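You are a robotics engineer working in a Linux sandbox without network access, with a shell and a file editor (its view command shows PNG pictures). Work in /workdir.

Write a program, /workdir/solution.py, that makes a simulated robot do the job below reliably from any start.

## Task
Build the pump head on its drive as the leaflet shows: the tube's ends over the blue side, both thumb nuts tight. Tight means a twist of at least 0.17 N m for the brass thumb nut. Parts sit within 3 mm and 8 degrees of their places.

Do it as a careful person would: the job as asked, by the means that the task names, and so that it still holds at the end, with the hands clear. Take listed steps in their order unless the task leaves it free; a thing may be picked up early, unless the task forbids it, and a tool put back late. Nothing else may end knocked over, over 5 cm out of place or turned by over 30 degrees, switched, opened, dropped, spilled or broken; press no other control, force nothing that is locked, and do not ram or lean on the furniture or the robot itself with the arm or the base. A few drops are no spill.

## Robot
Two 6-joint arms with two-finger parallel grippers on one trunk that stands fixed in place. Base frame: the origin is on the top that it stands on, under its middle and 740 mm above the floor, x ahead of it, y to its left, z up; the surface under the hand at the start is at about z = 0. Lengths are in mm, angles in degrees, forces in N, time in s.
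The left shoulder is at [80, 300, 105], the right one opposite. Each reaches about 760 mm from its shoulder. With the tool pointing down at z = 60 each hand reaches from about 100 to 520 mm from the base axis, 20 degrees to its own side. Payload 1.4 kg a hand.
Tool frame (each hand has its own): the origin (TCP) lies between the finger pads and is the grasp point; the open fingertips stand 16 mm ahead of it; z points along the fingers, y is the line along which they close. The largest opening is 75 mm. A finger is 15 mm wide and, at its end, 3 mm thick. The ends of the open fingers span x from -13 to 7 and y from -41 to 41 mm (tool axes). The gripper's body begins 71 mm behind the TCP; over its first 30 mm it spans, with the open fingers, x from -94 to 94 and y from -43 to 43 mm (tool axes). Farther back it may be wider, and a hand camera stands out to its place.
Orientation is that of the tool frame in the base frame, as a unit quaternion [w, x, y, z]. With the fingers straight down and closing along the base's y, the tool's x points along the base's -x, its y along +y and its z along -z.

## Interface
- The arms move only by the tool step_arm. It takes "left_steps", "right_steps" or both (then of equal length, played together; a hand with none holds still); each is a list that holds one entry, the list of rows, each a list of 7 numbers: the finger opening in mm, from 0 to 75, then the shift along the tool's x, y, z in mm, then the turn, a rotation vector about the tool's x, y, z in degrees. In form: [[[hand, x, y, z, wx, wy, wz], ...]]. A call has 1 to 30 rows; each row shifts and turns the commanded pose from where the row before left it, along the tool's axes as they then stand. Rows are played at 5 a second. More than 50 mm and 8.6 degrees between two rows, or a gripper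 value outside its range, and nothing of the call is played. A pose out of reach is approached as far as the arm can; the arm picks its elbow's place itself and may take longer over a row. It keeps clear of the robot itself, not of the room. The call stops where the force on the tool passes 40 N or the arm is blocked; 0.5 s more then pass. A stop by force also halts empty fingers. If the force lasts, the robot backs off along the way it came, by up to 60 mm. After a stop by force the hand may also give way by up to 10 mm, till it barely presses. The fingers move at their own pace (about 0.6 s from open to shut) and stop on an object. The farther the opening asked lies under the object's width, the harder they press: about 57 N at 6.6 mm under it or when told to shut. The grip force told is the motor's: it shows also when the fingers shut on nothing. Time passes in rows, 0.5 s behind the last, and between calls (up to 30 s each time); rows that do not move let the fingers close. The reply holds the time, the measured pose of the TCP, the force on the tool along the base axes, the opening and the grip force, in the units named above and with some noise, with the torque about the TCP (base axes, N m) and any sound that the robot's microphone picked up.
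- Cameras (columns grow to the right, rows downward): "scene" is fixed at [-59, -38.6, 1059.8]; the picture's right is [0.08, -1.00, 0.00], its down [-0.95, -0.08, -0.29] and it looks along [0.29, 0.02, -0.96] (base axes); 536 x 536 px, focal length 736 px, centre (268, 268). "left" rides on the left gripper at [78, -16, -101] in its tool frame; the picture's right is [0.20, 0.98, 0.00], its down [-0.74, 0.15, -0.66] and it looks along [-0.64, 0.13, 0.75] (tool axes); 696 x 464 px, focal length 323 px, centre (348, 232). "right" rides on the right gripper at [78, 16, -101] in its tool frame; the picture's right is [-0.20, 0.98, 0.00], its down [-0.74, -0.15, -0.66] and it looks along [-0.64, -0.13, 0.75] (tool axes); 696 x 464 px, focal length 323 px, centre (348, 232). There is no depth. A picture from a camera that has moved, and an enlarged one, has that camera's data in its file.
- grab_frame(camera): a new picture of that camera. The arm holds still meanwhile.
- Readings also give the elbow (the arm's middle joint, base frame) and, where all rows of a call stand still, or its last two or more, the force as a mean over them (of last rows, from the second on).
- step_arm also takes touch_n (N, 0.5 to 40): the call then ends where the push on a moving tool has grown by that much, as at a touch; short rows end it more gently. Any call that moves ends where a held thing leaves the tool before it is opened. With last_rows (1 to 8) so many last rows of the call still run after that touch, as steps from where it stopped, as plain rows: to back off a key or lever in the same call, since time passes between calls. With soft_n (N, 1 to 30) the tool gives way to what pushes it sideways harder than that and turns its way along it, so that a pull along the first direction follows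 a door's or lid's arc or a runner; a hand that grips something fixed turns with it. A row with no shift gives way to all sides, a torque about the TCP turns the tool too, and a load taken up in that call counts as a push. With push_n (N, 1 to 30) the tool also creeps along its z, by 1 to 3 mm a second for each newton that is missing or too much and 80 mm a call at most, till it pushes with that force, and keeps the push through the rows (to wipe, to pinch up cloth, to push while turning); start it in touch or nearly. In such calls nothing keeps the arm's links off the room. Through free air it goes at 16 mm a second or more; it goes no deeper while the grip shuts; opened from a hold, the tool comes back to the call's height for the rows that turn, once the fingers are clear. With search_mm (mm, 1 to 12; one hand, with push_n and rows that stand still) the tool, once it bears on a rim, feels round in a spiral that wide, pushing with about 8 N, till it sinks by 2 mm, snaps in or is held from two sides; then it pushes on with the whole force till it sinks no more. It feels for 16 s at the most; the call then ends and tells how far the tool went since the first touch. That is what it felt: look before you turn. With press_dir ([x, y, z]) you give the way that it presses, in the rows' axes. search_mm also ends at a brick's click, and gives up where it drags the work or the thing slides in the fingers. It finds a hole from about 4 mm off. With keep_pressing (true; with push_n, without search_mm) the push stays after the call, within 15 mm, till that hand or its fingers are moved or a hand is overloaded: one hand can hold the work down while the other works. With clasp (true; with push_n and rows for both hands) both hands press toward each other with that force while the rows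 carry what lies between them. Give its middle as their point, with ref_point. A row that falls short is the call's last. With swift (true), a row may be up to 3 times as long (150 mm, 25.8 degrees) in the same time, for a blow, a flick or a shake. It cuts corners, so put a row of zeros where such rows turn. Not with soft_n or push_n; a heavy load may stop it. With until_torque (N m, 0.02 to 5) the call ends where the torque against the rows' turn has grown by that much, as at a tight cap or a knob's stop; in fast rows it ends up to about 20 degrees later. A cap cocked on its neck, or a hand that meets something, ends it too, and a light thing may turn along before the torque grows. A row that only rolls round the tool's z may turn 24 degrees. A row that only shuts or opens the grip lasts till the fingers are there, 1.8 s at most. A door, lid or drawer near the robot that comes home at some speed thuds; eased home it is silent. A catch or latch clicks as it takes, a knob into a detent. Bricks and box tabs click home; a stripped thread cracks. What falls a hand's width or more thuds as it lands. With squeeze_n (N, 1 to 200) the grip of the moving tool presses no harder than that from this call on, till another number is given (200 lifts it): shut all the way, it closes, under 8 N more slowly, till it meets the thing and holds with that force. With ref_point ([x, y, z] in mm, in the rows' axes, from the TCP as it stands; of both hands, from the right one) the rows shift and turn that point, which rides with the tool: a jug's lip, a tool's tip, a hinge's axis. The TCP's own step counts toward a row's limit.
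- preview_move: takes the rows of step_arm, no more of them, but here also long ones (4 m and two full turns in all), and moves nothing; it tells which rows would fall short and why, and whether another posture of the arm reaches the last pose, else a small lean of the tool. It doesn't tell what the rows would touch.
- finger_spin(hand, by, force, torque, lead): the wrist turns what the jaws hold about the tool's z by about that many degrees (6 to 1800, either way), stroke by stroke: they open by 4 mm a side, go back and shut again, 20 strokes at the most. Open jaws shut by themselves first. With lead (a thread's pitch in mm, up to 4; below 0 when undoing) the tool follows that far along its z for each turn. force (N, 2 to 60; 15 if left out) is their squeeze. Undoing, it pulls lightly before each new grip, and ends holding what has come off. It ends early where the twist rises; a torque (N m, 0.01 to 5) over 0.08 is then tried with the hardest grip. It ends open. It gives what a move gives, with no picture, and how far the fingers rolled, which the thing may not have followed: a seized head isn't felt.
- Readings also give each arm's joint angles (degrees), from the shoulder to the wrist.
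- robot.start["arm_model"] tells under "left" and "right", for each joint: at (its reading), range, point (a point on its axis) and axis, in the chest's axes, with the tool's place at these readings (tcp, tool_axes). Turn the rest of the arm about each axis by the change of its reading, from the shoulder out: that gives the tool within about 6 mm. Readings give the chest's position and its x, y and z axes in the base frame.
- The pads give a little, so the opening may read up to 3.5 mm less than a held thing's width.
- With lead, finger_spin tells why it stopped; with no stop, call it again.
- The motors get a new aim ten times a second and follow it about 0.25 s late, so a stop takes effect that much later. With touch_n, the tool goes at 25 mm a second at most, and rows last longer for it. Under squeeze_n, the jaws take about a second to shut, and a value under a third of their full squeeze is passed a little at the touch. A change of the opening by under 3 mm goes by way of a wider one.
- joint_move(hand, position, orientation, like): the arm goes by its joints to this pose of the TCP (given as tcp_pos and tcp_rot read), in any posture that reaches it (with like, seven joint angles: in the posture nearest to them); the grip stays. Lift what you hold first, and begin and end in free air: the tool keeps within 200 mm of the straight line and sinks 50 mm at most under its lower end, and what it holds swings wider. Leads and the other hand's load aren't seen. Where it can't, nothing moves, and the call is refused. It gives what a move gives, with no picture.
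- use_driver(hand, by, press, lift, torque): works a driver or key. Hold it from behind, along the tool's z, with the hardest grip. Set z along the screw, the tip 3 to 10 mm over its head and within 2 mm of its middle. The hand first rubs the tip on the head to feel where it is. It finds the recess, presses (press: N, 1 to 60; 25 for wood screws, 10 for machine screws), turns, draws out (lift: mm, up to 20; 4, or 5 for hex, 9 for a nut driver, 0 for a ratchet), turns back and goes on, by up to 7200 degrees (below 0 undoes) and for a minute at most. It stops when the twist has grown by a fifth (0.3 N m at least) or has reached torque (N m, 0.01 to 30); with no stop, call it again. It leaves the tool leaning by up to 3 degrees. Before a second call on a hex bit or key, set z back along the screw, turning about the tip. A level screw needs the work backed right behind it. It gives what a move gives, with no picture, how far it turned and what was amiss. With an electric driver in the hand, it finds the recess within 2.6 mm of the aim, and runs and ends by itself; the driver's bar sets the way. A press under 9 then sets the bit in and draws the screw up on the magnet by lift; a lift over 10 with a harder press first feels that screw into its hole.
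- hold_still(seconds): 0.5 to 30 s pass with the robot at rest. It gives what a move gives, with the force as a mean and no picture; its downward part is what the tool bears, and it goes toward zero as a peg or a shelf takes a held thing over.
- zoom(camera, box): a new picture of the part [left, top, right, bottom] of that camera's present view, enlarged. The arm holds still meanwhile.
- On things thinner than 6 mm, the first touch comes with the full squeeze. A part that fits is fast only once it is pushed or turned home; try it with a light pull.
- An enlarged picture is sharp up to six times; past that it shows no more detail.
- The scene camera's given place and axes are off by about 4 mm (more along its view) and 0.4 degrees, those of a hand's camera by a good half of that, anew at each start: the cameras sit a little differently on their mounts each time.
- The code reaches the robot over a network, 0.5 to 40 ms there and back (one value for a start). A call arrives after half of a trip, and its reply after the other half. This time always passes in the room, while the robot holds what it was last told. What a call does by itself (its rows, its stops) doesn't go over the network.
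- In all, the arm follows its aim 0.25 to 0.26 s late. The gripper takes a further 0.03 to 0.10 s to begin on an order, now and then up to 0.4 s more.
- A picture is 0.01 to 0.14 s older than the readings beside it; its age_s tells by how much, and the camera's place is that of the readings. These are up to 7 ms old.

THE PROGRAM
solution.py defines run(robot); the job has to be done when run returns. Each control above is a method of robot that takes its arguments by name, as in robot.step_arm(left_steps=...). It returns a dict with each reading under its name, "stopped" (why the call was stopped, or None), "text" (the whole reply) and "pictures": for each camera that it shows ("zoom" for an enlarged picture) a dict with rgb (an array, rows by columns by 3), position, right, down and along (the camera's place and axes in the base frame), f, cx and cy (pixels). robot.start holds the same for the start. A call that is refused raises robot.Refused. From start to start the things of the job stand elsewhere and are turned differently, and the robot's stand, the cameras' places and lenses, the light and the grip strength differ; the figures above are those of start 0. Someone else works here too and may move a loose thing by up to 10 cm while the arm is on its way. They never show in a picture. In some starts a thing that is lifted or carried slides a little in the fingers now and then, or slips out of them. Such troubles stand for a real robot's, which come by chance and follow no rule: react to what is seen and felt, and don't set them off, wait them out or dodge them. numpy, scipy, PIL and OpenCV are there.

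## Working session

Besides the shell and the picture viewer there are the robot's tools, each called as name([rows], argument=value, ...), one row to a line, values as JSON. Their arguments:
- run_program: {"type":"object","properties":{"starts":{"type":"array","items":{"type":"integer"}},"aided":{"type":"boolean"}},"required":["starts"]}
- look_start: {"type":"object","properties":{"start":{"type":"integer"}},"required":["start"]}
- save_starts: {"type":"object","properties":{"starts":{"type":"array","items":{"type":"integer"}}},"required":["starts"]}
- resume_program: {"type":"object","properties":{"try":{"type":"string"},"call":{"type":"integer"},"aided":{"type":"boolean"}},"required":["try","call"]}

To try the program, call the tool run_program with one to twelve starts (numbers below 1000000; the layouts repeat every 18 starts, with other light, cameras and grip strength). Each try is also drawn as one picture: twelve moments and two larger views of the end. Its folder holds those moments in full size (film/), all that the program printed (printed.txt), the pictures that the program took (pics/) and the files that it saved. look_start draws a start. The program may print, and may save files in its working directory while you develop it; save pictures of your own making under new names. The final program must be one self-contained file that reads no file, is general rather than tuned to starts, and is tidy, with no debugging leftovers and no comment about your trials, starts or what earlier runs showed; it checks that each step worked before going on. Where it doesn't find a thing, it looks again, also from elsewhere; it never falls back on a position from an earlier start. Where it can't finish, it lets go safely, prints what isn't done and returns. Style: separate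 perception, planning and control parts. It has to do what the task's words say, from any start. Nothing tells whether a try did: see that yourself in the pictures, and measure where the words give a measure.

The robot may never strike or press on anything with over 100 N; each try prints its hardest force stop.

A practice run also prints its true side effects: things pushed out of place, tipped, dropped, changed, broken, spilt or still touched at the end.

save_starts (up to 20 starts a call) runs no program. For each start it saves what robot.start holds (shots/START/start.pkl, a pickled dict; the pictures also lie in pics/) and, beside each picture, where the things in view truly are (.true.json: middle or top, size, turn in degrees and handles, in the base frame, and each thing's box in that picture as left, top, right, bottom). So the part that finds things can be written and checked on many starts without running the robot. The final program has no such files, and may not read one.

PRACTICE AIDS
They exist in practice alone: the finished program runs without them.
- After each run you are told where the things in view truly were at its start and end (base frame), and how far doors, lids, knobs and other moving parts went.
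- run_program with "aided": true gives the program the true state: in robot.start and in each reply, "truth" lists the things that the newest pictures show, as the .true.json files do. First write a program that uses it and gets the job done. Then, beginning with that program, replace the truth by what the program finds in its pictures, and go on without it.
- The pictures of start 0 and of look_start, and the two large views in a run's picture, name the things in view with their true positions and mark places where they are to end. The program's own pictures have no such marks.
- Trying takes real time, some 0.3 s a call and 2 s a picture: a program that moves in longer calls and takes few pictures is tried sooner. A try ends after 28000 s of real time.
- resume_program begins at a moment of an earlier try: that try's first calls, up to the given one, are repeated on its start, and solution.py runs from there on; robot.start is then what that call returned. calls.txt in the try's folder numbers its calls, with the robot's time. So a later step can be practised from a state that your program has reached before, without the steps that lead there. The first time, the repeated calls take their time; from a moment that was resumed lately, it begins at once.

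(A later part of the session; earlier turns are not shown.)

```bash
cd /workdir; cat src/c_models.py src/d_fit.py
```

```text
DECK = 60.0
STUD_TOP = 106.0
STUDS = [(-54.0, 0.0), (54.0, 0.0)]
PINS = [tuple(p[:2]) for p in around(18.0, 0, start=90, end=450, count=3)]


def triangle(radius, z):
    return around(radius, z, start=90, end=450, count=3)


def drive_model():
    edges = polygon(rectangle(-70, 70, -57.1, -47.1, DECK + 0.1), BLUE, 1.5)
    corners = np.array(rectangle(-70.5, 70.5, -55.4, 55.4, DECK - 4.5))
    for a, b in zip(corners, np.roll(corners, -1, 0)):
        edges.append(Outline(a, b, 4.5, ANY, facing=np.cross(unit(b - a), UP) + UP, step=3.0))
        edges.append(Outline(a, [*a[:2], 8], 4.5, ANY, 0.5, facing=np.sign(a * [1, 1, 0]), step=3.0))
    for centre in STUDS:
        edges += [upright(3, DECK + 4, STUD_TOP - 2, ANY, centre, step=1.5), ring(2.05, STUD_TOP, ANY, centre, 0.3)]
    edges += polygon(triangle(6.9, 67.5), ANY, 0.3, trim=1.5)
    body = np.vstack([block((-74.5, 74.5), (-59.5, 59.5), (0, DECK - 4)), block((-71, 71), (-56, 56), (0, DECK))])
    shaft = np.vstack([triangle(7.5, DECK), triangle(6.5, 67)])
    return Model("drive", [body, shaft] + [cylinder(3, DECK, STUD_TOP - 1, c, 8) for c in STUDS], edges)


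def rotor_model():
    edges = [ring(25, 7.6, ANY), ring(25, 0.5, DARK), upright(25, 0.5, 7.5, DARK)]
    edges += polygon(triangle(8.66, 8), ANY, step=1.0)
    for centre in PINS:
        edges += [upright(3, 10, 28, ANY, centre, step=1.5), ring(1.8, 31, ANY, centre, 0.4)]
    return Model("rotor", [cylinder(25, 0, 7.7)] + [cylinder(3, 8, 29.5, c, 8) for c in PINS], edges, 120.0, 31.0)


def roller_model():
    edges = [ring(9.25, 15.4, ANY, step=1.0), ring(9.25, 0.65, ANY, weight=0.5, step=1.0),
             upright(9.25, 1, 15, ANY, step=1.0), ring(3.25, 14.8, ANY, step=0.7, sunk=1.3),
             ring(4.15, 16, ANY, weight=0.3, step=1.0)]
    return Model("roller", [cylinder(9.25, 0, 15.7)], edges, 0.0, 16.0)


def disc_model():
    edges = [ring(25, 7.5, RED), ring(25, 0.45, RED), upright(25, 0.5, 7.5, RED)]
    for centre in PINS:
        edges += [ring(3.4, 7, ANY, centre, sunk=1.3), ring(4.45, 8, ANY, centre, 0.4)]
    return Model("disc", [cylinder(25, 0, 7.6)], edges, 120.0, 8.0)


def track_model():
    arc = dict(start=-40.0, end=220.0)
    edges = [ring(44.6, 34, ANY, **arc), ring(32.5, 34, ANY, **arc), ring(44.6, 0, GREEN, weight=0.5, **arc)]
    for angle in arc.values():
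        a, b = (around(r, 34, start=angle, end=angle, count=1)[0] for r in (33.5, 43.5))
        edges.append(line(a, b, (0, -1, 0), ANY))
    for centre in STUDS:
        edges += [ring(10, 34, ANY, centre), ring(3.4, 34, DARK, centre), upright(10, 1, 33, ANY, centre, 0.5)]
    steps = np.linspace(*arc.values(), 14)
    pieces = [np.vstack([around(r, z, start=a, end=b, count=2) for r in (33, 44.6) for z in (0, 34)])
              for a, b in zip(steps, steps[1:])]
    pieces += [cylinder(10, 0, 34, c, 12) for c in STUDS]
    pieces += [block((x - 4, x + 4), (-59, -22), (12, 20)) for x in (-27, 27)]
    return Model("track", pieces, edges)


def cover_model():
    edges = [side for z in (0, 5) for side in polygon(rectangle(-66, 66, -40, 40, z), ANY, step=3.0, trim=5)]
    edges += [ring(10, 21.5, ANY, step=1.5), ring(10, 11, DARK, step=1.5), upright(10, 11, 21.5, DARK)]
    edges += [ring(3.5, 5, ANY, centre, 0.5) for centre in STUDS]
    return Model("cover", [block((-66, 66), (-40, 40), (0, 5)), cylinder(10, 10, 22)], edges, 180.0, 23.0)


def nut_model():
    edges = [knurl(11.4, 12.5, 15, ANY), knurl(11.4, 12.5, 4, ANY, 0.5), ring(3.3, 15, DARK, step=0.7)]
    return Model("nut", [cylinder(11.8, 4, 15), cylinder(7, 0, 4, count=8)], edges, 18.0)


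def board_model(name, x, y, pieces, edges):
    edges = edges + polygon(rectangle(-x, x, -y, y, 6), ANY, 0.5, step=5.0, trim=10)
    edges += polygon(rectangle(-x, x, -y, y, 0), DARK, step=5.0, trim=10)
    return Model(name, [block((-x, x), (-y, y), (0, 6))] + pieces, edges)


def rotor_board_model():
    stands, pegs = [(-48, 33), (48, 33)], [(-55, -43), (0, -43), (55, -43)]
    return board_model("rotor board", 95, 80, [cylinder(20, 6, 14, c, 12) for c in stands]
                       + [cylinder(3, 6, 15, c, 6) for c in pegs],
                       [ring(20, 14, ANY, c, 0.3, step=5.0) for c in stands] + [ring(2.5, 15, LIGHT, c, 0.2) for c in pegs])


def housing_board_model():
    return board_model("housing board", 100, 125, [block((x - 4, x + 4), (40, 110), (6, 16)) for x in (-30, 30)],
                       [side for x in (-30, 30) for side in polygon(rectangle(x - 4, x + 4, 40, 110, 16), ANY, 0.3, 4.0)])


def fingertips_model():
    edges = []
    for s in (1, -1):
        y = 37.5 * s
        edges += [line((6, y, 16), (-3.3, y, 16), UP, DARK, step=0.8), line((-5.3, y, 14.9), (-22.3, y, -5), (-1, 0, 0), DARK),
                  line((7, y + 0.5 * s, 16), (7, y + 2.3 * s, 16), UP, DARK),
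                  line((7, y + 2.97 * s, 14.9), (7, y + 6.26 * s, -4.9), (0, s, 0), DARK, step=1.5)]
    return Model("fingertips", [block((-30, -29), (-1, 1), (-70, -69))], edges, height=1.0)


FINGERTIPS, BOARDS = fingertips_model(), (rotor_board_model(), housing_board_model())
DRIVE, ROTOR, ROLLER, DISC = drive_model(), rotor_model(), roller_model(), disc_model()
TRACK, COVER, NUT = track_model(), cover_model(), nut_model()
LEAFLET = Model("leaflet", [np.array([[x, y, z] for x in (-210, 210) for y, z in ((-96, 0), (96, 0), (80, 250))], float)],
                [])


def finger_pieces(side, opening):
    """A finger as stacked wedges; each level is its z, how far it reaches back along x, and its thickness."""
    levels = [(16, -4.5, 2.9), (-6, -23.5, 6.6), (-35, -52, 20), (-50, -98, 26), (-70, -98, 26)]
    rims = [block((back, 7), (side * opening / 2, side * (opening / 2 + thick)), (z,)) for z, back, thick in levels]
    return [np.vstack(pair) for pair in zip(rims, rims[1:])]


@functools.lru_cache(maxsize=None)
def hand_solid(opening):
    return Solid(finger_pieces(1, opening) + finger_pieces(-1, opening)
                 + [block((-94, 7), (-43, 43), (-86, -60)), cylinder(30, -200, -86, (-44, 0), 8)])


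class Thing:
    """A model at its place in the base frame."""

    def __init__(self, model, frame):
        self.model, self.frame = model, frame
        self.mounted = False

    @property
    def corners(self):
        return apply(self.frame, self.model.corners)

    @property
    def middle(self):
        return apply(self.frame, UP * self.model.height / 2)


# ---------------------------------------------------------------- perception: pictures and model fitting

class View:
    """A picture with its camera."""

    def __init__(self, picture, balance=(1.0, 1.0, 1.0), frame=None):
        self.rgb = np.asarray(picture["rgb"], np.float32) * np.float32(balance)
        u, _, vt = np.linalg.svd(np.array([picture[k] for k in ("right", "down", "along")], float).T)
        self.frame = pose(picture["position"], u @ vt) if frame is None else frame
        self.f, self.centre = picture["f"], np.array([picture["cx"], picture["cy"]])
        self.size = np.array(self.rgb.shape[1::-1])
        self.smoothed = {}

    @property
    def eye(self):
        return self.frame[:3, 3]

    def project(self, points):
        local = apply(inv(self.frame), points)
        return self.centre + self.f * local[..., :2] / np.maximum(local[..., 2:], 1e-3)

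    def on_level(self, pixels, z):
        """Where the rays through the pixels meet the level plane at height z."""
        flat = (np.asarray(pixels, float) - self.centre) / self.f
        rays = np.concatenate([flat, np.ones_like(flat[..., :1])], -1) @ self.frame[:3, :3].T
        return self.eye + rays * (z - self.eye[2]) / np.minimum(rays[..., 2:], -1e-3)

    def scale(self, point):
        """Pixels to a millimetre at a point."""
        return self.f / max((point - self.eye) @ self.frame[:3, 2], 1.0)

    def contains(self, pixels, border=0.0):
        return ((pixels > border) & (pixels < self.size - border)).all(-1)

    def sample(self, pixels, blur=0.7):
        if blur not in self.smoothed:
            self.smoothed[blur] = cv2.GaussianBlur(self.rgb, (0, 0), blur)
        grid = (pixels - 0.5).astype(np.float32).reshape(pixels.shape[0], -1, 2)
        found = cv2.remap(self.smoothed[blur], grid, None, cv2.INTER_LINEAR, borderMode=cv2.BORDER_REPLICATE)
        return found.reshape(*pixels.shape[:-1], 3)


class Samples:
    """The points on a model's edges that one view shows, with the edges' normals in the picture."""

    def __init__(self, view, model, frame, screens=()):
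        eye = apply(inv(frame), view.eye)
        seen = [edge.seen_from(eye) for edge in model.edges]
        group = np.concatenate([np.full(len(s[0]), i) for i, s in enumerate(seen)])
        points, tangents, outward = (np.vstack(column) for column in zip(*seen))
        world = apply(frame, points)
        pixels = view.project(world)
        sunk = np.array([edge.sunk for edge in model.edges])[group, None]
        shown = view.contains(pixels, 3) & ~model.solid.hides(points + sunk * UP, eye, -0.35)
        for solid, place, grown in screens:
            shown &= ~solid.hides(apply(inv(place), world), apply(inv(place), view.eye), grown)
        self.index = np.flatnonzero(shown)
        self.points, self.group, self.pixels = points[shown], group[shown], pixels[shown]
        along = unit(view.project(apply(frame, self.points + 0.1 * tangents[shown])) - self.pixels)
        out = view.project(apply(frame, self.points + 0.1 * outward[shown])) - self.pixels
        self.normals = along[:, ::-1] * [1, -1]
        self.normals *= np.where((self.normals * out).sum(1) < 0, -1, 1)[:, None]
        self.looks = np.array([edge.look for edge in model.edges])[self.group]
        self.weights = np.array([edge.weight for edge in model.edges])[self.group]


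def edge_strength(change, looks):
    """How well a change of colour, taken outward across edges, agrees with their looks."""
    grey = change.mean(-1, keepdims=True)
    anyway = np.sqrt(grey[..., 0] ** 2 + 2 * ((change - grey) ** 2).sum(-1))
    return np.where(looks.any(-1), -(change * looks).sum(-1), anyway)


def find_edges(view, samples, reach):
    """For each sample, the offset in pixels of the best edge within reach, and how clear that edge is."""
    pitch = max(0.5, reach / 12)
    offsets = np.arange(-math.ceil(reach / pitch) - 2, math.ceil(reach / pitch) + 3) * pitch
    along = samples.normals[:, ::-1] * [1, -1]
    grid = (samples.pixels[:, None, None] + offsets[:, None, None] * samples.normals[:, None, None]
            + np.array([-1.5, 0, 1.5])[:, None] * max(1.0, pitch) * along[:, None, None])
    profile = view.sample(grid, max(0.7, round(pitch * 2) / 2)).mean(2)
    change = (profile[:, 2:] - profile[:, :-2]) / (2 * pitch) * max(1.0, pitch)
    strength = edge_strength(change, samples.looks[:, None])
    before, middle, after = strength[:, :-2], strength[:, 1:-1], strength[:, 2:]
    offsets = offsets[2:-2]
    merit = np.sqrt(np.maximum(middle, 0)) * (middle >= before) * (middle > after) * np.exp(-0.7 * (offsets / reach) ** 2)
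    rows, best = np.arange(len(merit)), merit.argmax(1)
    a, b, c = before[rows, best], middle[rows, best], after[rows, best]
    clear = np.clip((b - 0.8) / 3.0, 0, 1) * (merit[rows, best] > 0)
    return offsets[best] + pitch * np.clip(0.5 * (a - c) / np.minimum(a - 2 * b + c, -1e-6), -1, 1), clear


def nudged(frame, step, pivot):
    """The frame shifted and turned about a pivot, by six numbers in its own axes."""
    turn = rot(step[3:])
    return frame @ pose(pivot + step[:3] - turn @ pivot, turn)


def offset_between(frame, other, pivot):
    relative = inv(frame) @ other
    return np.concatenate([apply(relative, pivot) - pivot, rotvec(relative)])


def slopes(view, frame, samples, pivot):
    """Pixels that each sample moves along its normal for a millimetre or degree of the model."""
    to_camera = inv(view.frame) @ frame
    local = apply(to_camera, samples.points)
    pull = np.concatenate([samples.normals, -(samples.normals * local[:, :2]).sum(1, keepdims=True) / local[:, 2:]], 1)
    pull = (pull * view.f / local[:, 2:]) @ to_camera[:3, :3]
    return np.hstack([pull, np.radians(np.cross(samples.points - pivot, pull))])


class Fit:
    """A model's pose with the share of its edges that were found there and the doubt that is left."""

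    def __init__(self, frame, score, count, doubt):
        self.frame, self.score, self.count, self.doubt = frame, score, count, doubt


def support(slope, weights, hit):
    """The share of the edges that were found, halfway between its mean and its value in the worst direction."""
    across = unit(slope)
    found, expected = (across.T @ (across * w[:, None]) + np.eye(2) * pad for w, pad in ((weights * hit, 1), (weights, 2)))
    return (np.linalg.eigvals(np.linalg.solve(expected, found)).real.min() + (hit * weights).sum() / weights.sum()) / 2


def refine(views, model, frame, spread, reach, screens=(), prior=None):
    """Pulls a model onto the edges in the views; spread is how far it may lie from the prior pose."""
    prior = frame if prior is None else prior
    pivot = UP * model.height * 0.6
    stiffness = np.diag(1.0 / np.square(spread))
    score, count, normal = 0.0, 0, stiffness
    reaches = [reach * 0.6 ** i for i in range(12) if reach * 0.6 ** i > 0.3] + [0.3, 0.3]
    for reach in reaches:
        rows = []
        for view in views:
            samples = Samples(view, model, frame, screens)
            if len(samples.points):
                scale = view.scale(apply(frame, pivot))
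                span = max(reach * scale, 2.0)
                offsets, clear = find_edges(view, samples, span)
                rows.append((slopes(view, frame, samples, pivot), offsets, clear, samples.weights,
                             np.full(len(clear), span / 3), np.full(len(clear), max(0.12 * scale, 0.8))))
        if not rows:
            break
        slope, offsets, clear, weights, soft, noise = (np.concatenate(column) for column in zip(*rows))
        drift, step = offset_between(prior, frame, pivot), np.zeros(6)
        for _ in range(5):
            miss = offsets - slope @ step
            trust = weights * clear / (1 + (miss / soft) ** 2) ** 2 / np.maximum(noise, soft / 2) ** 2 / 4
            normal = slope.T @ (slope * trust[:, None]) + stiffness
            step = np.linalg.solve(normal, slope.T @ (trust * offsets) - stiffness @ drift)
        frame = nudged(frame, step, pivot)
        hit = clear * (np.abs(offsets - slope @ step) < 1.5 * noise)
        score, count = support(slope[:, :2], weights, hit), len(hit)
    return Fit(frame, score, count, np.sqrt(np.diag(np.linalg.inv(normal))))


def sweep(view, model, frames, reach, screens=(), keep=3):
    """Slides the model across the picture from each of the poses, and gives the best few places."""
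    middle = apply(frames[0], UP * model.height * 0.6)
    scale = view.scale(middle)
    cell = max(1.0, scale * min(max(model.radius / 16, 0.7), 2.0))
    small = cv2.resize(cv2.GaussianBlur(view.rgb, (0, 0), 0.6 * cell), None, fx=1 / cell, fy=1 / cell)
    n = int(reach * scale / cell) + 1
    gradient = np.stack([cv2.Sobel(small, -1, 1, 0), cv2.Sobel(small, -1, 0, 1)], -1) / 8
    norms = {look: np.hypot(*(edge_strength(gradient[..., i], np.array(look)) for i in (0, 1))) + 1.5
             for look in {edge.look for edge in model.edges}}
    maps, found = {}, []
    for frame in frames:
        samples = Samples(view, model, frame, screens)
        if len(samples.points) < 12:
            continue
        total = np.zeros((2 * n + 1, 2 * n + 1), np.float32)
        sectors = np.round(np.arctan2(samples.normals[:, 1], samples.normals[:, 0]) / (np.pi / 8)).astype(int) % 16
        alike = np.cos((sectors[:, None] - sectors) * np.pi / 8) ** 8 @ samples.weights
        weights = samples.weights * np.sqrt(alike.mean() / alike)
        for (x, y), sector, group, weight in zip((samples.pixels / cell).astype(int), sectors, samples.group, weights):
            look = model.edges[group].look
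            if (look, sector) not in maps:
                across = gradient @ np.float32([math.cos(sector * np.pi / 8), math.sin(sector * np.pi / 8)])
                agree = np.maximum(edge_strength(across, np.array(look)), 0) / norms[look]
                maps[look, sector] = np.pad(np.float32(agree ** 3), n + 1, constant_values=0.1)
            total += weight * maps[look, sector][y + 1:y + 2 * n + 2, x + 1:x + 2 * n + 2]
        total = cv2.GaussianBlur(total, (0, 0), 0.6) / (weights.sum() + 10)
        for y, x in np.argwhere((total == cv2.dilate(total, np.ones((5, 5)))) & (total > 0.8 * total.max())):
            shift = view.frame[:3, :2] @ (np.array([x - n, y - n]) * cell / scale)
            found.append((total[y, x], shifted(frame, shift)))
    return sorted(found, key=lambda item: -item[0])[:keep]


def match(view, model, guess, reach, spread, screens=(), turns=(0,), depths=(0,)):
    """Finds a model within so many millimetres of a guess, trying the given turns and depths along the view."""
    ray = unit(guess[:3, 3] - view.eye)
    frames = [shifted(guess @ pose(yaw=turn), ray * depth) for turn in turns for depth in depths]
    fits = [refine([view], model, frame, spread, 3.0, screens) for _, frame in sweep(view, model, frames, reach, screens)]
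    return max(fits, key=lambda fit: fit.score, default=Fit(guess, 0.0, 0, np.array(spread)))
```

```bash
cd /workdir; cat src/f_camera.py src/g_space.py src/h_plan.py
```

```text
# ---------------------------------------------------------------- perception: cameras

class Camera:
    """Takes whole or enlarged pictures, with the table's grey balanced to the same grey in each."""

    def __init__(self, robot, name):
        self.robot, self.name = robot, name
        self.lens = View(robot.start["pictures"][name])
        self.balance = 128.0 / table_colour(self.lens)

    @property
    def frame(self):
        return self.lens.frame

    def whole(self):
        return View(self.robot.grab_frame(camera=self.name)["pictures"][self.name], self.balance, self.frame)

    def enlarged(self, middle, width):
        size = self.lens.size
        half = np.clip(width, size[0] / 6, size[0]) * size / size[0] / 2
        middle = np.clip(middle, half, size - half)
        box = np.clip([*(middle - half), *(middle + half)], 0, [*size, *size]).tolist()
        return View(self.robot.zoom(camera=self.name, box=box)["pictures"]["zoom"], self.balance, self.frame)

    def close_up(self, points, border):
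        """A picture enlarged to hold the points, with so many millimetres around them."""
        pixels = np.clip(self.lens.project(apply(self.lens.frame @ inv(self.frame), points)), 0, self.lens.size)
        extent = np.ptp(pixels, axis=0) + 2 * border * self.lens.f / np.linalg.norm(points.mean(0) - self.frame[:3, 3])
        return self.enlarged((pixels.min(0) + pixels.max(0)) / 2, (extent / self.lens.size).max() * self.lens.size[0])


class HandCamera(Camera):
    """A camera on a hand. Its mount is measured against the open fingertips."""

    def __init__(self, robot, arm):
        super().__init__(robot, arm.hand)
        self.arm = arm
        self.mount = inv(arm.tool) @ self.lens.frame
        self.mount_score = 0.0

    @property
    def frame(self):
        return self.arm.tool @ self.mount

    def calibrate(self):
        tool = self.arm.tool
        view = self.close_up(apply(tool, block((-22, 7), (-44, 44), (-5, 16))), 12)
        fit = match(view, FINGERTIPS, tool, 9, [4, 4, 4, 0.2, 0.2, 0.2], depths=(-9, -6, -3, 0, 3, 6, 9))
        if fit.score > max(self.mount_score, 0.6):
            self.mount, self.mount_score = inv(fit.frame) @ view.frame, fit.score
        return self.mount_score > 0.85


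def table_colour(view):
    """The commonest colour among the lighter parts of the table in a view."""
    grid = np.stack(np.meshgrid(np.arange(0, 480, 6.0), np.arange(-450, 450, 6.0), [0.0]), -1).reshape(-1, 3)
    pixels = view.project(grid)
    colours = view.sample(pixels[view.contains(pixels, 2)]) + 1
    shades = np.log(colours[colours.sum(1) > 0.55 * np.percentile(colours.sum(1), 80)])
    tints = shades - shades.mean(1, keepdims=True)
    weights = np.ones(len(tints))
    for width in (0.1, 0.05, 0.03, 0.03):
        weights = np.exp(-(((tints - np.average(tints, 0, weights)) / width) ** 2).sum(1) / 2) + 1e-12
    return np.exp(np.average(shades, 0, weights))


# ---------------------------------------------------------------- planning: free space and paths

MAST = Solid([cylinder(52, 0, 40), cylinder(46, 40, 95),
              np.vstack([around(24, 80), around(30, 650, (-170, 0))])])
ARM_BASES = Solid([cylinder(50, 0, 165, (65, y)) for y in (-300, 300)])


@functools.lru_cache(maxsize=None)
def hand_cloud(opening, side):
    """Points on the hand in tool axes, closer together toward the fingertips."""
    fingers = [finger_pieces(s, opening) for s in (1, -1)]
    return np.vstack([Solid([f[0] for f in fingers]).cloud(4.0), Solid([f[1] for f in fingers]).cloud(8.0),
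                      Solid(hand_solid(opening).pieces[2:4] + hand_solid(opening).pieces[6:]
                            + [block((66, 94), (-16 * side - 14, -16 * side + 14), (-118, -86))]).cloud(16.0)])


def arm_solid(kinematics, joints):
    tool, points, _ = kinematics.chain(joints)
    around_joint = block((-45, 45), (-45, 45), (-45, 45))
    links = [np.vstack([a + around_joint, b + around_joint]) for a, b in zip(points[1:4], points[2:5])]
    return Solid(links + [apply(tool, block((-98, 94), (-64, 64), (-170, -50))), apply(tool, block((-52, 7), (-58, 58), (-50, 16)))])


def eased(kinematics, tool, margin=3.0, radius=0.0):
    """A tool pose leaned outward just enough to come within reach, and raised by what a load of that radius dips."""
    tips = apply(tool, [0, 0, 16])
    axis = np.cross(unit([*(tips[:2] - kinematics.base), 0]), UP)
    for lean in range(70):
        leaned = shifted(turned(tool, axis * lean, tips), UP * radius * math.sin(math.radians(lean)))
        if kinematics.margin(kinematics.inverse(leaned)) >= margin:
            return leaned
    return tool


class Space:
    """What one arm must keep clear of: the table, the robot, and the solids given with their poses."""

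    def __init__(self, kinematics, obstacles):
        self.kinematics = kinematics
        self.obstacles = [(solid, inv(frame)) for solid, frame in obstacles] + [(MAST, np.eye(4)), (ARM_BASES, np.eye(4))]

    def wrist_cloud(self, frames):
        """The wrist motor, which stands out from the hand in the plane of the arm."""
        wrist = frames[:, :3, :3] @ self.kinematics.wrist + frames[:, :3, 3]
        across = unit(np.cross(UP, wrist - [*self.kinematics.base, 0]))
        out = unit(np.cross(frames[:, :3, 2], across))
        axes = np.stack([out, across, np.cross(out, across)], 1)
        return wrist[:, None] + block((30, 65, 100), (-32, 0, 32), (-32, 32)) @ axes

    def points(self, frames, opening, load=None):
        frames = np.reshape(frames, (-1, 4, 4))
        cloud = hand_cloud(round(opening), self.kinematics.side)
        cloud = cloud if load is None else np.vstack([cloud, load])
        points = cloud @ frames[:, :3, :3].transpose(0, 2, 1) + frames[:, None, :3, 3]
        return np.concatenate([points, self.wrist_cloud(frames)], 1)

    def clearance(self, frames, opening, load=None):
        """For each tool pose, the least distance of the hand (and the load's points) from anything."""
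        points = self.points(frames, opening, load)
        gaps = [solid.distance(apply(back, points)).min(-1) for solid, back in self.obstacles]
        return np.min(gaps + [points[..., 2].min(1)], 0)

    def crowding(self, frame, opening, rise, floor):
        """A cost for coming down onto a tool pose, which grows with everything that the hand passes closely."""
        points = self.points([shifted(frame, UP * z) for z in (0, rise / 2, rise)], opening).reshape(-1, 3)
        gaps = np.concatenate([solid.gaps(apply(back, points), 14.0) for solid, back in self.obstacles]
                              + [[min(points[:, 2].min() - floor, 14.0)]])
        return ((14 - gaps) ** 3 / 1000).sum() + 10 * np.maximum(0.5 - gaps, 0).max()

    def hidden(self, points, eye):
        """The share of the points that the obstacles hide from the eye."""
        return np.any([solid.hides(apply(back, points), apply(back, eye), -1.0) for solid, back in self.obstacles], 0).mean()

    def route(self, start, goal, opening, load=None, wanted=25.0):
        """Joint angles along a way from start to goal, over cruising postures where the straight way is too tight."""
        def cruise(joints, lift):
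            return np.array([joints[0], lift, 82 - lift * 0.75, 80, 90, joints[5]])

        def raised(joints, by):
            return np.minimum(joints + [0, -by * 0.3, -by * 0.7, by * 0.4, 0, 0], np.maximum(joints, self.top))

        ends = self.clearance([self.kinematics.forward(q) for q in (start, goal)], opening, load)
        options = [[]] + [[raised(start, by), raised(goal, by)] for by in (10, 20)]
        for lift in (0, -25):
            a, b = cruise(start, lift), cruise(goal, lift)
            options += [[a], [b], [a, b], [raised(start, 12), a, b, raised(goal, 12)]]
        best = None
        for stops in options:
            path = self.joined([start, *stops, goal])
            frames = np.array([self.kinematics.forward(q) for q in path])
            run = np.concatenate([[0], np.cumsum(np.linalg.norm(np.diff(frames[:, :3, 3], axis=0), axis=1))])
            needed = np.minimum(wanted, np.minimum(ends[0] + 0.3 * run, ends[1] + 0.3 * (run[-1] - run)) - 3)
            lack = (needed - self.clearance(frames, opening, load)).max()
            if best is None or lack < best[0]:
                best = lack, [start, *stops, goal]
            if lack <= 0:
                break
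        return best

    @property
    def top(self):
        return self.kinematics.limits[:, 1] - 3

    @staticmethod
    def joined(stops, step=3.0):
        legs = [np.linspace(a, b, int(np.abs(b - a).max() / step) + 2)[1:] for a, b in zip(stops, stops[1:])]
        return np.vstack([stops[0], *legs])


# ---------------------------------------------------------------- planning: grasps and seats

class Grip:
    """How a kind of part is held: the width between the fingers, and the height of their tips on the part."""

    def __init__(self, width, tips, leans, spots=None, lean_cost=0.1, let_go=4.0, drop=0.0):
        self.width, self.tips, self.drop = width, tips, drop
        self.opening, self.let_go = min(width + 14, 75.0), width + 2 * let_go
        spots = spots or [((0, 0), heading) for heading in range(0, 360, 10)]
        self.grasps = np.array([self.grasp(spot, heading, lean) for spot, heading in spots for lean in leans])
        self.costs = np.array([lean_cost * abs(lean) for _ in spots for lean in leans])

    def grasp(self, spot, heading, lean):
        turn = tool_down(heading, lean)
        dip = min((turn @ [x, 0, 4])[2] for x in (-4.5, 7))
        return pose(np.array([*spot, self.tips - dip]) - turn @ [0, 0, 12], turn)


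LEANS = (0, 5, -5, 10, -10, 15, 20, 25)
TRACK_WALL = [(around(38.5, 0, start=angle, end=angle, count=1)[0, :2], angle + side)
              for angle in range(40, 141, 10) for side in (-90, 90)]
GRIPS = {ROTOR: Grip(50, 1.5, LEANS), ROLLER: Grip(18.5, 4.0, LEANS), DISC: Grip(50, 1.2, LEANS),
         TRACK: Grip(12, 25.0, LEANS, TRACK_WALL, drop=8.0), COVER: Grip(20, 10.0, LEANS),
         NUT: Grip(24.5, 4.5, LEANS, lean_cost=1.0)}


class Seat:
    """Where a part belongs on the thing that carries it; the entry is how far above that it first touches."""

    def __init__(self, model, carrier, offset, entry):
        self.model, self.carrier, self.offset, self.entry = model, carrier, offset, entry
        self.turns = np.arange(0, 360, model.period if model.period > 20 else 15)

    def frame(self, turn=0.0):
        return self.carrier.frame @ pose(self.offset, yaw=turn)


def reach_cost(kinematics, tools, rise):
    """A cost for working at tool poses and so far above them: infinite out of reach, small well inside it."""
    joints = kinematics.inverse(tools)
    margin = np.minimum(kinematics.margin(joints), kinematics.margin(kinematics.inverse(shifted(tools, UP * rise))))
    cost = np.maximum(9 - margin, 0) ** 2 / 25 + np.abs(joints[..., 5]) / 200
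    return np.where(margin > 2.0, cost, np.inf)


class Planner:
    """Chooses how one arm takes a part, and how it then brings it to its seat."""

    def __init__(self, space, eye, part):
        self.space, self.kinematics, self.eye = space, space.kinematics, eye
        self.part, self.grip = part, GRIPS[part.model]

    def pick_cost(self, tool):
        part = self.part
        seen = apply(part.frame, part.model.cloud[::3])
        hidden = self.space.hidden(seen, apply(shifted(tool, UP * 30), self.eye))
        return self.space.crowding(tool, self.grip.opening, 40, part.corners[:, 2].min()) + 12 * hidden

    def seat_cost(self, tool, seat):
        return self.space.crowding(shifted(tool, UP * self.grip.drop), self.grip.let_go, max(seat.entry + 8, 20), 0.0)

    def choose(self, seat=None, near=None):
        """The cheapest grasp as (cost, grasp); near is a tool pose that it should stay close to."""
        picks = self.part.frame @ self.grip.grasps
        costs = (self.grip.costs + reach_cost(self.kinematics, picks, 15))[:, None]
        if near is not None:
            costs = costs + np.linalg.norm(picks[:, :3, :3] - near[:3, :3], axis=(1, 2))[:, None] * 2
        if seat is not None:
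            places = np.array([seat.frame(turn) @ self.grip.grasps for turn in seat.turns]).swapaxes(0, 1)
            costs = costs + reach_cost(self.kinematics, places, seat.entry + 6)
        at_pick, at_seat, best = {}, {}, (np.inf, None)
        for i, j in zip(*np.unravel_index(np.argsort(costs, None), costs.shape)):
            least = min(at_pick.values(), default=0), min(at_seat.values(), default=0)
            if costs[i, j] + (sum(least) if len(at_pick) > 12 else 0) >= best[0]:
                break
            if i not in at_pick:
                at_pick[i] = self.pick_cost(picks[i])
            cost = costs[i, j] + at_pick[i]
            if seat is not None and cost + least[1] < best[0]:
                key = tuple(np.round(places[i, j, :3].ravel() * ([8, 8, 8, 0.3] * 3)))
                if key not in at_seat:
                    at_seat[key] = self.seat_cost(places[i, j], seat)
                cost += at_seat[key]
            elif seat is not None:
                continue
            if cost < best[0]:
                best = cost, self.grip.grasps[i]
        return best

    def turn_for(self, seat, hold):
        """The best of the seat's turns for the part as it lies in the hand, or None."""
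        tools = np.array([seat.frame(turn) @ inv(hold) for turn in seat.turns])
        costs = [cost + self.seat_cost(tool, seat) if cost < np.inf else cost
                 for tool, cost in zip(tools, reach_cost(self.kinematics, tools, seat.entry + 5))]
        return seat.turns[np.argmin(costs)] if min(costs) < np.inf else None
```

```bash
cd /workdir; cat src/k_arm.py src/m_worker.py
```

```text
# ---------------------------------------------------------------- control: one arm

class Setback(Exception):
    """A step did not work; the job looks again and tries anew."""


class Arm:
    """Moves one arm to true tool poses, making up for the friction and the bias of its joints."""

    FRICTION = np.array([0.25, 0.7, 0.7, 0.35, 0.35, 0.3])
    SIDES = np.array([1, 1, 1, -1, 1, 1])
    TRIMMING = [0, 1, 3, 5]

    def __init__(self, robot, hand):
        self.robot, self.hand = robot, hand
        model = robot.start["arm_model"][hand], np.array(robot.start["chest position"])
        self.as_read, self.kinematics = Kinematics(*model), Kinematics(*model)
        self.opening = 75.0
        self.read(robot.start)
        self.aim = self.joints
        self.lag, self.way = np.zeros(6), np.zeros(6)

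    def read(self, reply):
        w, *xyz = reply[self.hand + "_tcp_rot"]
        joints = self.as_read.inverse(pose(reply[self.hand + "_tcp_pos"], Rotation.from_quat([*xyz, w]).as_matrix()))
        told = np.delete(reply[self.hand + "_joint angles"], 2)
        self.joints = joints if np.abs(joints - told).max() < 1.0 else told
        self.width = reply[self.hand + "_grip_width"]
        self.reply = reply
        if reply["stopped"]:
            self.aim = self.joints
        return reply["stopped"]

    @property
    def tool(self):
        return self.kinematics.forward(self.joints)

    @property
    def screen(self):
        return hand_solid(round(self.width)), self.tool, 1.2

    def correct(self, true_tool):
        """Changes the bias so that the present readings mean this pose."""
        for _ in range(3):
            miss = np.concatenate([true_tool[:3, 3] - self.tool[:3, 3], rotvec(true_tool @ inv(self.tool))])
            slope = self.kinematics.jacobian(self.joints)
            self.kinematics.bias = self.kinematics.bias + np.linalg.solve(slope.T @ slope + 0.01 * np.eye(6), slope.T @ miss)

    def posture(self, tool):
        joints = self.kinematics.inverse(tool)
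        if self.kinematics.margin(joints) < -2.0:
            raise Setback("a pose is out of reach")
        return joints

    def play(self, postures, openings=None, **options):
        """Plays one row for each posture; gives why the arm stopped early, or None."""
        postures = np.clip(postures, *(self.as_read.limits + [0.3, -0.3]).T)
        openings = [self.opening] * len(postures) if openings is None else openings
        for first in range(0, len(postures), 30):
            rows = []
            for joints, self.opening in zip(postures[first:first + 30], openings[first:]):
                step = inv(self.as_read.forward(self.aim)) @ self.as_read.forward(joints)
                rows.append([float(v) for v in (self.opening, *step[:3, 3], *rotvec(step))])
                self.aim = joints
            if self.read(self.robot.step_arm(**{self.hand + "_steps": [rows]}, **options)):
                return self.reply["stopped"]
        return None

    def rows_through(self, stops, shift=40.0, turn=8.0):
        """Postures along straight lines in joint space, with the tool at most so far apart."""
        rows = []
        for a, b in zip(stops, stops[1:]):
            probe = [self.as_read.forward(q) for q in np.linspace(a, b, 13)]
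            steps = [inv(p) @ q for p, q in zip(probe, probe[1:])]
            longest = max(max(np.linalg.norm(s[:3, 3]) / shift, np.linalg.norm(rotvec(s)) / turn) for s in steps)
            rows += list(np.linspace(a, b, math.ceil(12 * longest + 1e-6) + 1)[1:])
        return rows

    def jump(self, joints):
        """Goes by the joints to a posture, which also makes the commanded pose known again."""
        self.aim = np.clip(joints, *(self.as_read.limits + [1.0, -1.0]).T)
        frame = self.as_read.forward(self.aim)
        x, y, z, w = Rotation.from_matrix(frame[:3, :3]).as_quat().tolist()
        try:
            self.read(self.robot.joint_move(hand=self.hand, position=frame[:3, 3].tolist(), orientation=[w, x, y, z],
                                            like=np.insert(self.aim, 2, 0).tolist()))
        except self.robot.Refused as refusal:
            self.aim = self.joints
            raise Setback(f"the {self.hand} arm cannot go there: {refusal}") from None

    def follow(self, stops):
        """Goes through free air along postures."""
        rows = self.rows_through([self.aim, *stops])
        self.way = np.zeros(6)
        if self.play(rows + rows[-1:]):
            raise Setback(f"the {self.hand} arm was stopped on its way: {self.reply['stopped']}")
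        if np.abs(self.joints - stops[-1]).max() > 4.0:
            self.jump(stops[-1])

    def grip(self, opening, **options):
        return self.play([self.aim] * 2, [opening] * 2, **options)

    def line_to(self, goal, step):
        """Rows that take the tool straight from its aim to a pose, leading by the lag."""
        start = self.kinematics.forward(self.aim - self.lag)
        shift, turn = goal[:3, 3] - start[:3, 3], rotvec(goal @ inv(start))
        count = math.ceil(max(np.linalg.norm(shift) / step, np.linalg.norm(turn) / 4.0) + 1e-6)
        frames = [shifted(turned(start, turn * s, start[:3, 3]), shift * s) for s in np.arange(1, count + 1) / count]
        return [self.posture(eased(self.kinematics, frame, margin=-1.0)) + self.lag for frame in frames]

    def slide(self, goal, step=4.0, **options):
        rows = self.line_to(goal, step)
        self.way = np.zeros(6)
        return self.play(rows + rows[-1:], **options)

    def relax(self):
        """Takes back the command to where the arm is, so that it presses no more."""
        self.lag, self.way = np.zeros(6), np.zeros(6)
        rows = self.rows_through([self.aim, self.joints])
        self.play(rows + rows[-1:])

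    def approach(self, aim, chosen):
        """Backs the chosen joints off and brings them to an aim, each always from the same side."""
        before = aim - chosen * self.way * (2 * self.FRICTION + 0.3)
        if self.play(self.rows_through([self.aim, before], 15.0, 5.0) + [before, (before + aim) / 2, aim, aim]):
            raise Setback(f"the {self.hand} arm met something: {self.reply['stopped']}")

    def settle(self, goal, tolerance, tries, point=(0, 0, 16), radius=0.0):
        """Brings a point of the tool onto its goal, and trims each way of missing it with one joint alone."""
        target = self.posture(goal)
        if not self.way.any() or np.abs(self.joints - target).max() > 1.2:
            self.lag, self.way = (self.lag if self.way.any() else self.SIDES * self.FRICTION), self.SIDES
            self.approach(target + self.lag, np.ones(6))
        for _ in range(tries):
            slope = self.kinematics.jacobian(self.joints)
            slope[:3] += np.radians(np.cross(slope[3:].T, self.tool[:3, :3] @ point)).T
            slope = slope[np.ix_([0, 1, 2, 5], self.TRIMMING)]
            miss = [*(apply(goal, point) - apply(self.tool, point)), rotvec(goal @ inv(self.tool))[2]]
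            change = np.linalg.solve(slope, miss)
            wrong = np.abs(change) * np.linalg.norm(slope * [[1], [1], [0.25], [math.radians(radius)]], axis=0) > tolerance
            if not wrong.any():
                break
            chosen, step = np.zeros(6), np.zeros(6)
            chosen[self.TRIMMING], step[self.TRIMMING] = wrong, change * wrong
            self.approach(self.aim + 0.8 * step, chosen)
        self.lag = self.aim - self.joints

    def dip(self, depth):
        """Lowers the tool by the shoulder alone, so that the other joints stay exactly as they are."""
        step = np.eye(6)[1] * depth / -self.kinematics.jacobian(self.joints)[2, 1]
        start = np.where(step, self.joints + self.FRICTION, self.aim)
        self.lag = start - self.joints
        return self.play([start + step * share for share in (0.2, 0.4, 0.6, 0.8, 1, 1)])


# ---------------------------------------------------------------- control: an arm with its camera

class Bench:
    """What is known to be on the table."""

    def __init__(self):
        self.things = []

    def all(self, model):
        return [thing for thing in self.things if thing.model is model]

    @property
    def drive(self):
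        return self.all(DRIVE)[0]

    def near(self, point, distance, *without):
        return [thing for thing in self.things if thing not in without
                and thing.model.solid.distance(apply(inv(thing.frame), point[None]), distance)[0] < distance]

    def screens(self, thing, *without):
        """The things that may hide a part of this one."""
        return [(other.model.solid, other.frame, 0.3) for other in self.near(thing.middle, thing.model.radius + 70, thing, *without)
                if other.model is not COVER and other.corners[:, 2].max() > thing.frame[2, 3] + 2]


class Worker:
    """One arm with its camera: looks at things, takes them and puts them in place."""

    PARKED = np.array([-8.0, -28.0, 100.0, 82.0, 90.0, 0.0])

    def __init__(self, robot, hand, bench):
        self.arm = Arm(robot, hand)
        self.camera = HandCamera(robot, self.arm)
        self.bench, self.other = bench, None
        self.held, self.hold = None, None
        self.drive_bias = None

    def space(self, *without):
        obstacles = [(thing.model.solid, thing.frame) for thing in self.bench.things if thing not in (self.held, *without)]
        other = self.other.arm
        return Space(self.arm.kinematics, obstacles + [(arm_solid(other.kinematics, other.joints), np.eye(4))])

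    def planner(self, part):
        return Planner(self.space(part), self.camera.mount[:3, 3], part)

    @property
    def load(self):
        return None if self.held is None else apply(self.hold, self.held.model.cloud)

    def screens(self, thing):
        if self.held is not None:
            self.held.frame = self.arm.tool @ self.hold
        return [self.arm.screen] + self.bench.screens(thing)

    def travel(self, joints, opening=None):
        width = self.arm.width if opening is None else max(opening, self.arm.width)
        lack, stops = self.space().route(self.arm.joints, joints, width, self.load)
        if lack > 12:
            raise Setback("there is no free way")
        self.arm.opening = self.arm.opening if opening is None else opening
        self.arm.follow(stops[1:])

    def hover(self, tool, heights, wanted, opening=None):
        """Goes to the lowest of the heights over a tool pose at which the hand is clear of everything."""
        space, radius = self.space(), 10.0 if self.held is None else self.held.model.radius
        for height in heights:
            above = eased(self.arm.kinematics, shifted(tool, UP * height), radius=radius)
            if space.clearance(above, opening or self.arm.width, self.load)[0] >= wanted:
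                break
        self.travel(self.arm.posture(above), opening)

    def park(self):
        if np.abs(self.arm.joints - self.PARKED).max() > 5:
            self.travel(self.PARKED)

    def rise(self, height):
        radius = 0.0 if self.held is None else self.held.model.radius
        self.arm.slide(eased(self.arm.kinematics, shifted(self.arm.tool, UP * height), radius=radius), 8.0)

    def register(self, thing, fit):
        """Takes a thing to be where it is known to be, and corrects the arm by where its camera saw it."""
        self.arm.correct(thing.frame @ inv(fit.frame) @ self.arm.tool)

    def see_drive(self, reach):
        drive = self.bench.drive
        view = self.camera.close_up(apply(drive.frame, block((-75, 75), (-60, 60), (DECK, STUD_TOP))), reach)
        screens, spread = self.screens(drive), [10, 10, 10, 5, 5, 5]
        fit = refine([view], DRIVE, drive.frame, spread, 3.0, screens) if reach <= 4 else None
        if fit is None or fit.score < 0.7:
            fit = match(view, DRIVE, drive.frame, max(reach, 12), spread, screens, (-4, 0, 4), (-14, -7, 0, 7, 14))
        if fit.score < 0.5:
            raise Setback("the drive is not where it was")
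        self.register(drive, fit)
        self.drive_bias = self.arm.kinematics.bias

    def meet_drive(self):
        """Looks at the drive from high above, to learn the arm's bias there."""
        centre = apply(self.bench.drive.frame, UP * STUD_TOP)
        out = centre[:2] - self.arm.kinematics.base
        self.hover(pose(centre + UP * 16, tool_down(math.degrees(math.atan2(out[1], out[0])))), (45,), 0, 75.0)
        self.see_drive(35)
        self.camera.calibrate()
        self.see_drive(4)

    def see_loose(self, part):
        """Finds a loose part from above it, and the things around it in the same picture."""
        model, view = part.model, self.camera.whole()
        turns = {ROTOR: range(0, 120, 12), DISC: range(0, 120, 15), NUT: (0, 9), ROLLER: (0,)}.get(model, (-5, 0, 5))
        rough = match(view, model, part.frame, 28, [10, 10, 10, 8, 8, 10], self.screens(part), turns, (-12, -4, 4, 12))
        view_near = self.camera.close_up(apply(rough.frame, model.corners), 6)
        fit = max((refine([view_near], model, rough.frame @ pose(yaw=turn), [10, 10, 10, 8, 8, 10], 2.5, self.screens(part))
                   for turn in ((0, 4.5, 9, 13.5) if model is NUT else (0,))), key=lambda fit: fit.score)
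        if fit.score < 0.55:
            raise Setback(f"the {model.name} is not where it was")
        shift = part.middle - apply(fit.frame, UP * model.height / 2)
        self.arm.correct(shifted(self.arm.tool, shift))
        part.frame, view.frame = shifted(fit.frame, shift), self.camera.frame
        for thing in self.bench.near(part.middle, 100, part):
            if thing.model.edges and not thing.mounted and thing.model is not DRIVE:
                fit = match(view, thing.model, thing.frame, 12, [6, 6, 2, 2, 2, 3], self.screens(thing))
                if fit.score > 0.6 and fit.count > 30:
                    thing.frame = fit.frame

    def see_near(self, thing, spread, view=None):
        view = view or self.camera.close_up(thing.corners, 6)
        return refine([view], thing.model, thing.frame, spread, 2.5, self.screens(thing))

    def see_held(self, view=None):
        """Measures how the part lies in the hand."""
        part, spread = self.held, [4, 4, 4, 4, 4, 5]
        screens = self.screens(part)
        view = view or self.camera.close_up(part.corners, 6)
        fit = self.see_near(part, spread, view)
        if fit.score < 0.7:
            turns = (0, 4.5, 9, 13.5) if part.model is NUT else (0,)
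            fit = max(fit, match(view, part.model, part.frame, 8, spread, screens, turns, (-5, 0, 5)), key=lambda f: f.score)
        if fit.score < 0.5 or self.arm.width < GRIPS[part.model].width - 6:
            raise Setback(f"the {part.model.name} is not in the hand as it should be")
        part.frame, self.hold = fit.frame, inv(self.arm.tool) @ fit.frame

    def pick(self, part, seat=None):
        arm, grip = self.arm, GRIPS[part.model]
        top, near = part.model.height - grip.tips, None
        for _ in range(3):
            cost, grasp = self.planner(part).choose(seat, near)
            if grasp is None:
                raise Setback(f"the {part.model.name} cannot be grasped")
            if near is not None and np.linalg.norm(rotvec(inv(near) @ part.frame @ grasp)) < 25:
                break
            self.hover(part.frame @ grasp, top + np.array([26, 40, 60, 80, 110]), 20, grip.opening)
            near = part.frame @ grasp
            self.see_loose(part)
        ahead = UP * min(top + 4, 14)
        arm.slide(shifted(part.frame @ grasp, ahead + UP * 6), 8.0)
        arm.settle(shifted(part.frame @ grasp, ahead), 1.5, 0)
        fit = self.see_near(part, [4, 4, 4, 3, 3, 4])
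        if fit.score < 0.55:
            raise Setback(f"the {part.model.name} is not where it was")
        part.frame = fit.frame
        arm.settle(shifted(part.frame @ grasp, ahead), 0.7, 3)
        arm.slide(part.frame @ grasp)
        arm.grip(0.0)
        self.held, self.hold = part, inv(grasp)
        self.rise(30)
        self.see_held()

    def release(self):
        arm, part = self.arm, self.held
        part.frame = arm.tool @ self.hold
        arm.relax()
        arm.grip(GRIPS[part.model].let_go)
        self.held = None
        self.rise(max(part.corners[:, 2].max() - apply(arm.tool, [0, 0, 16])[2], 0) + 25)

    def see_work(self, seat, reach=4):
        """Measures the drive, the part in the hand and what will carry it; gives the part's pose in its seat."""
        self.see_drive(reach)
        carrier = seat.carrier
        if carrier.model is ROTOR:
            self.held.frame = self.arm.tool @ self.hold
            view = self.camera.close_up(np.vstack([self.held.corners, carrier.corners]), 4)
            self.see_held(view)
            fit = self.see_near(carrier, [0.5, 0.5, 0.1, 0.1, 0.1, 3], view)
            if fit.score > 0.5:
                carrier.frame = fit.frame
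        else:
            self.see_held()
        return inv(seat.frame()) @ self.held.frame

    def insert(self, seat):
        """Brings the held part over its seat and down onto it."""
        arm, part, grip = self.arm, self.held, GRIPS[seat.model]
        arm.kinematics.bias = self.drive_bias
        turn = self.planner(part).turn_for(seat, self.hold)
        if turn is None:
            raise Setback(f"the {part.model.name} cannot be brought to its seat as it is held")

        def tool_at(height):
            return shifted(seat.frame(turn), UP * height) @ inv(self.hold)

        def line_up(tolerance, tries):
            arm.settle(tool_at(seat.entry + 4), tolerance, tries, self.hold[:3, 3], part.model.radius * (part.model.period > 20))

        self.hover(tool_at(STUD_TOP - seat.frame()[2, 3]), (20, 35), 15)
        self.see_work(seat, 15)
        arm.slide(eased(arm.kinematics, tool_at(seat.entry + 10), 0.0, part.model.radius), 8.0)
        for _ in range(5):
            line_up(0.8, 2)
            self.see_work(seat)
            line_up(0.35, 6)
            arm.dip(apply(inv(seat.frame()) @ arm.tool, self.hold[:3, 3])[2] - seat.entry + 7)
            place = self.see_work(seat)
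            if place[2, 3] < seat.entry - 2.5:
                break
            self.rise(6)
        else:
            raise Setback(f"the {part.model.name} does not go onto its seat")
        if place[2, 3] > grip.drop + 1:
            arm.slide(tool_at(grip.drop - 1.5), 3.0)
            self.see_work(seat)
        part.mounted = True
        self.release()
        part.frame = seat.frame(turn)
        self.see_drive(4)
        fit = self.see_near(part, [2, 2, 3, 3, 3, 4])
        part.frame = fit.frame
        return inv(seat.frame(turn)) @ fit.frame
```

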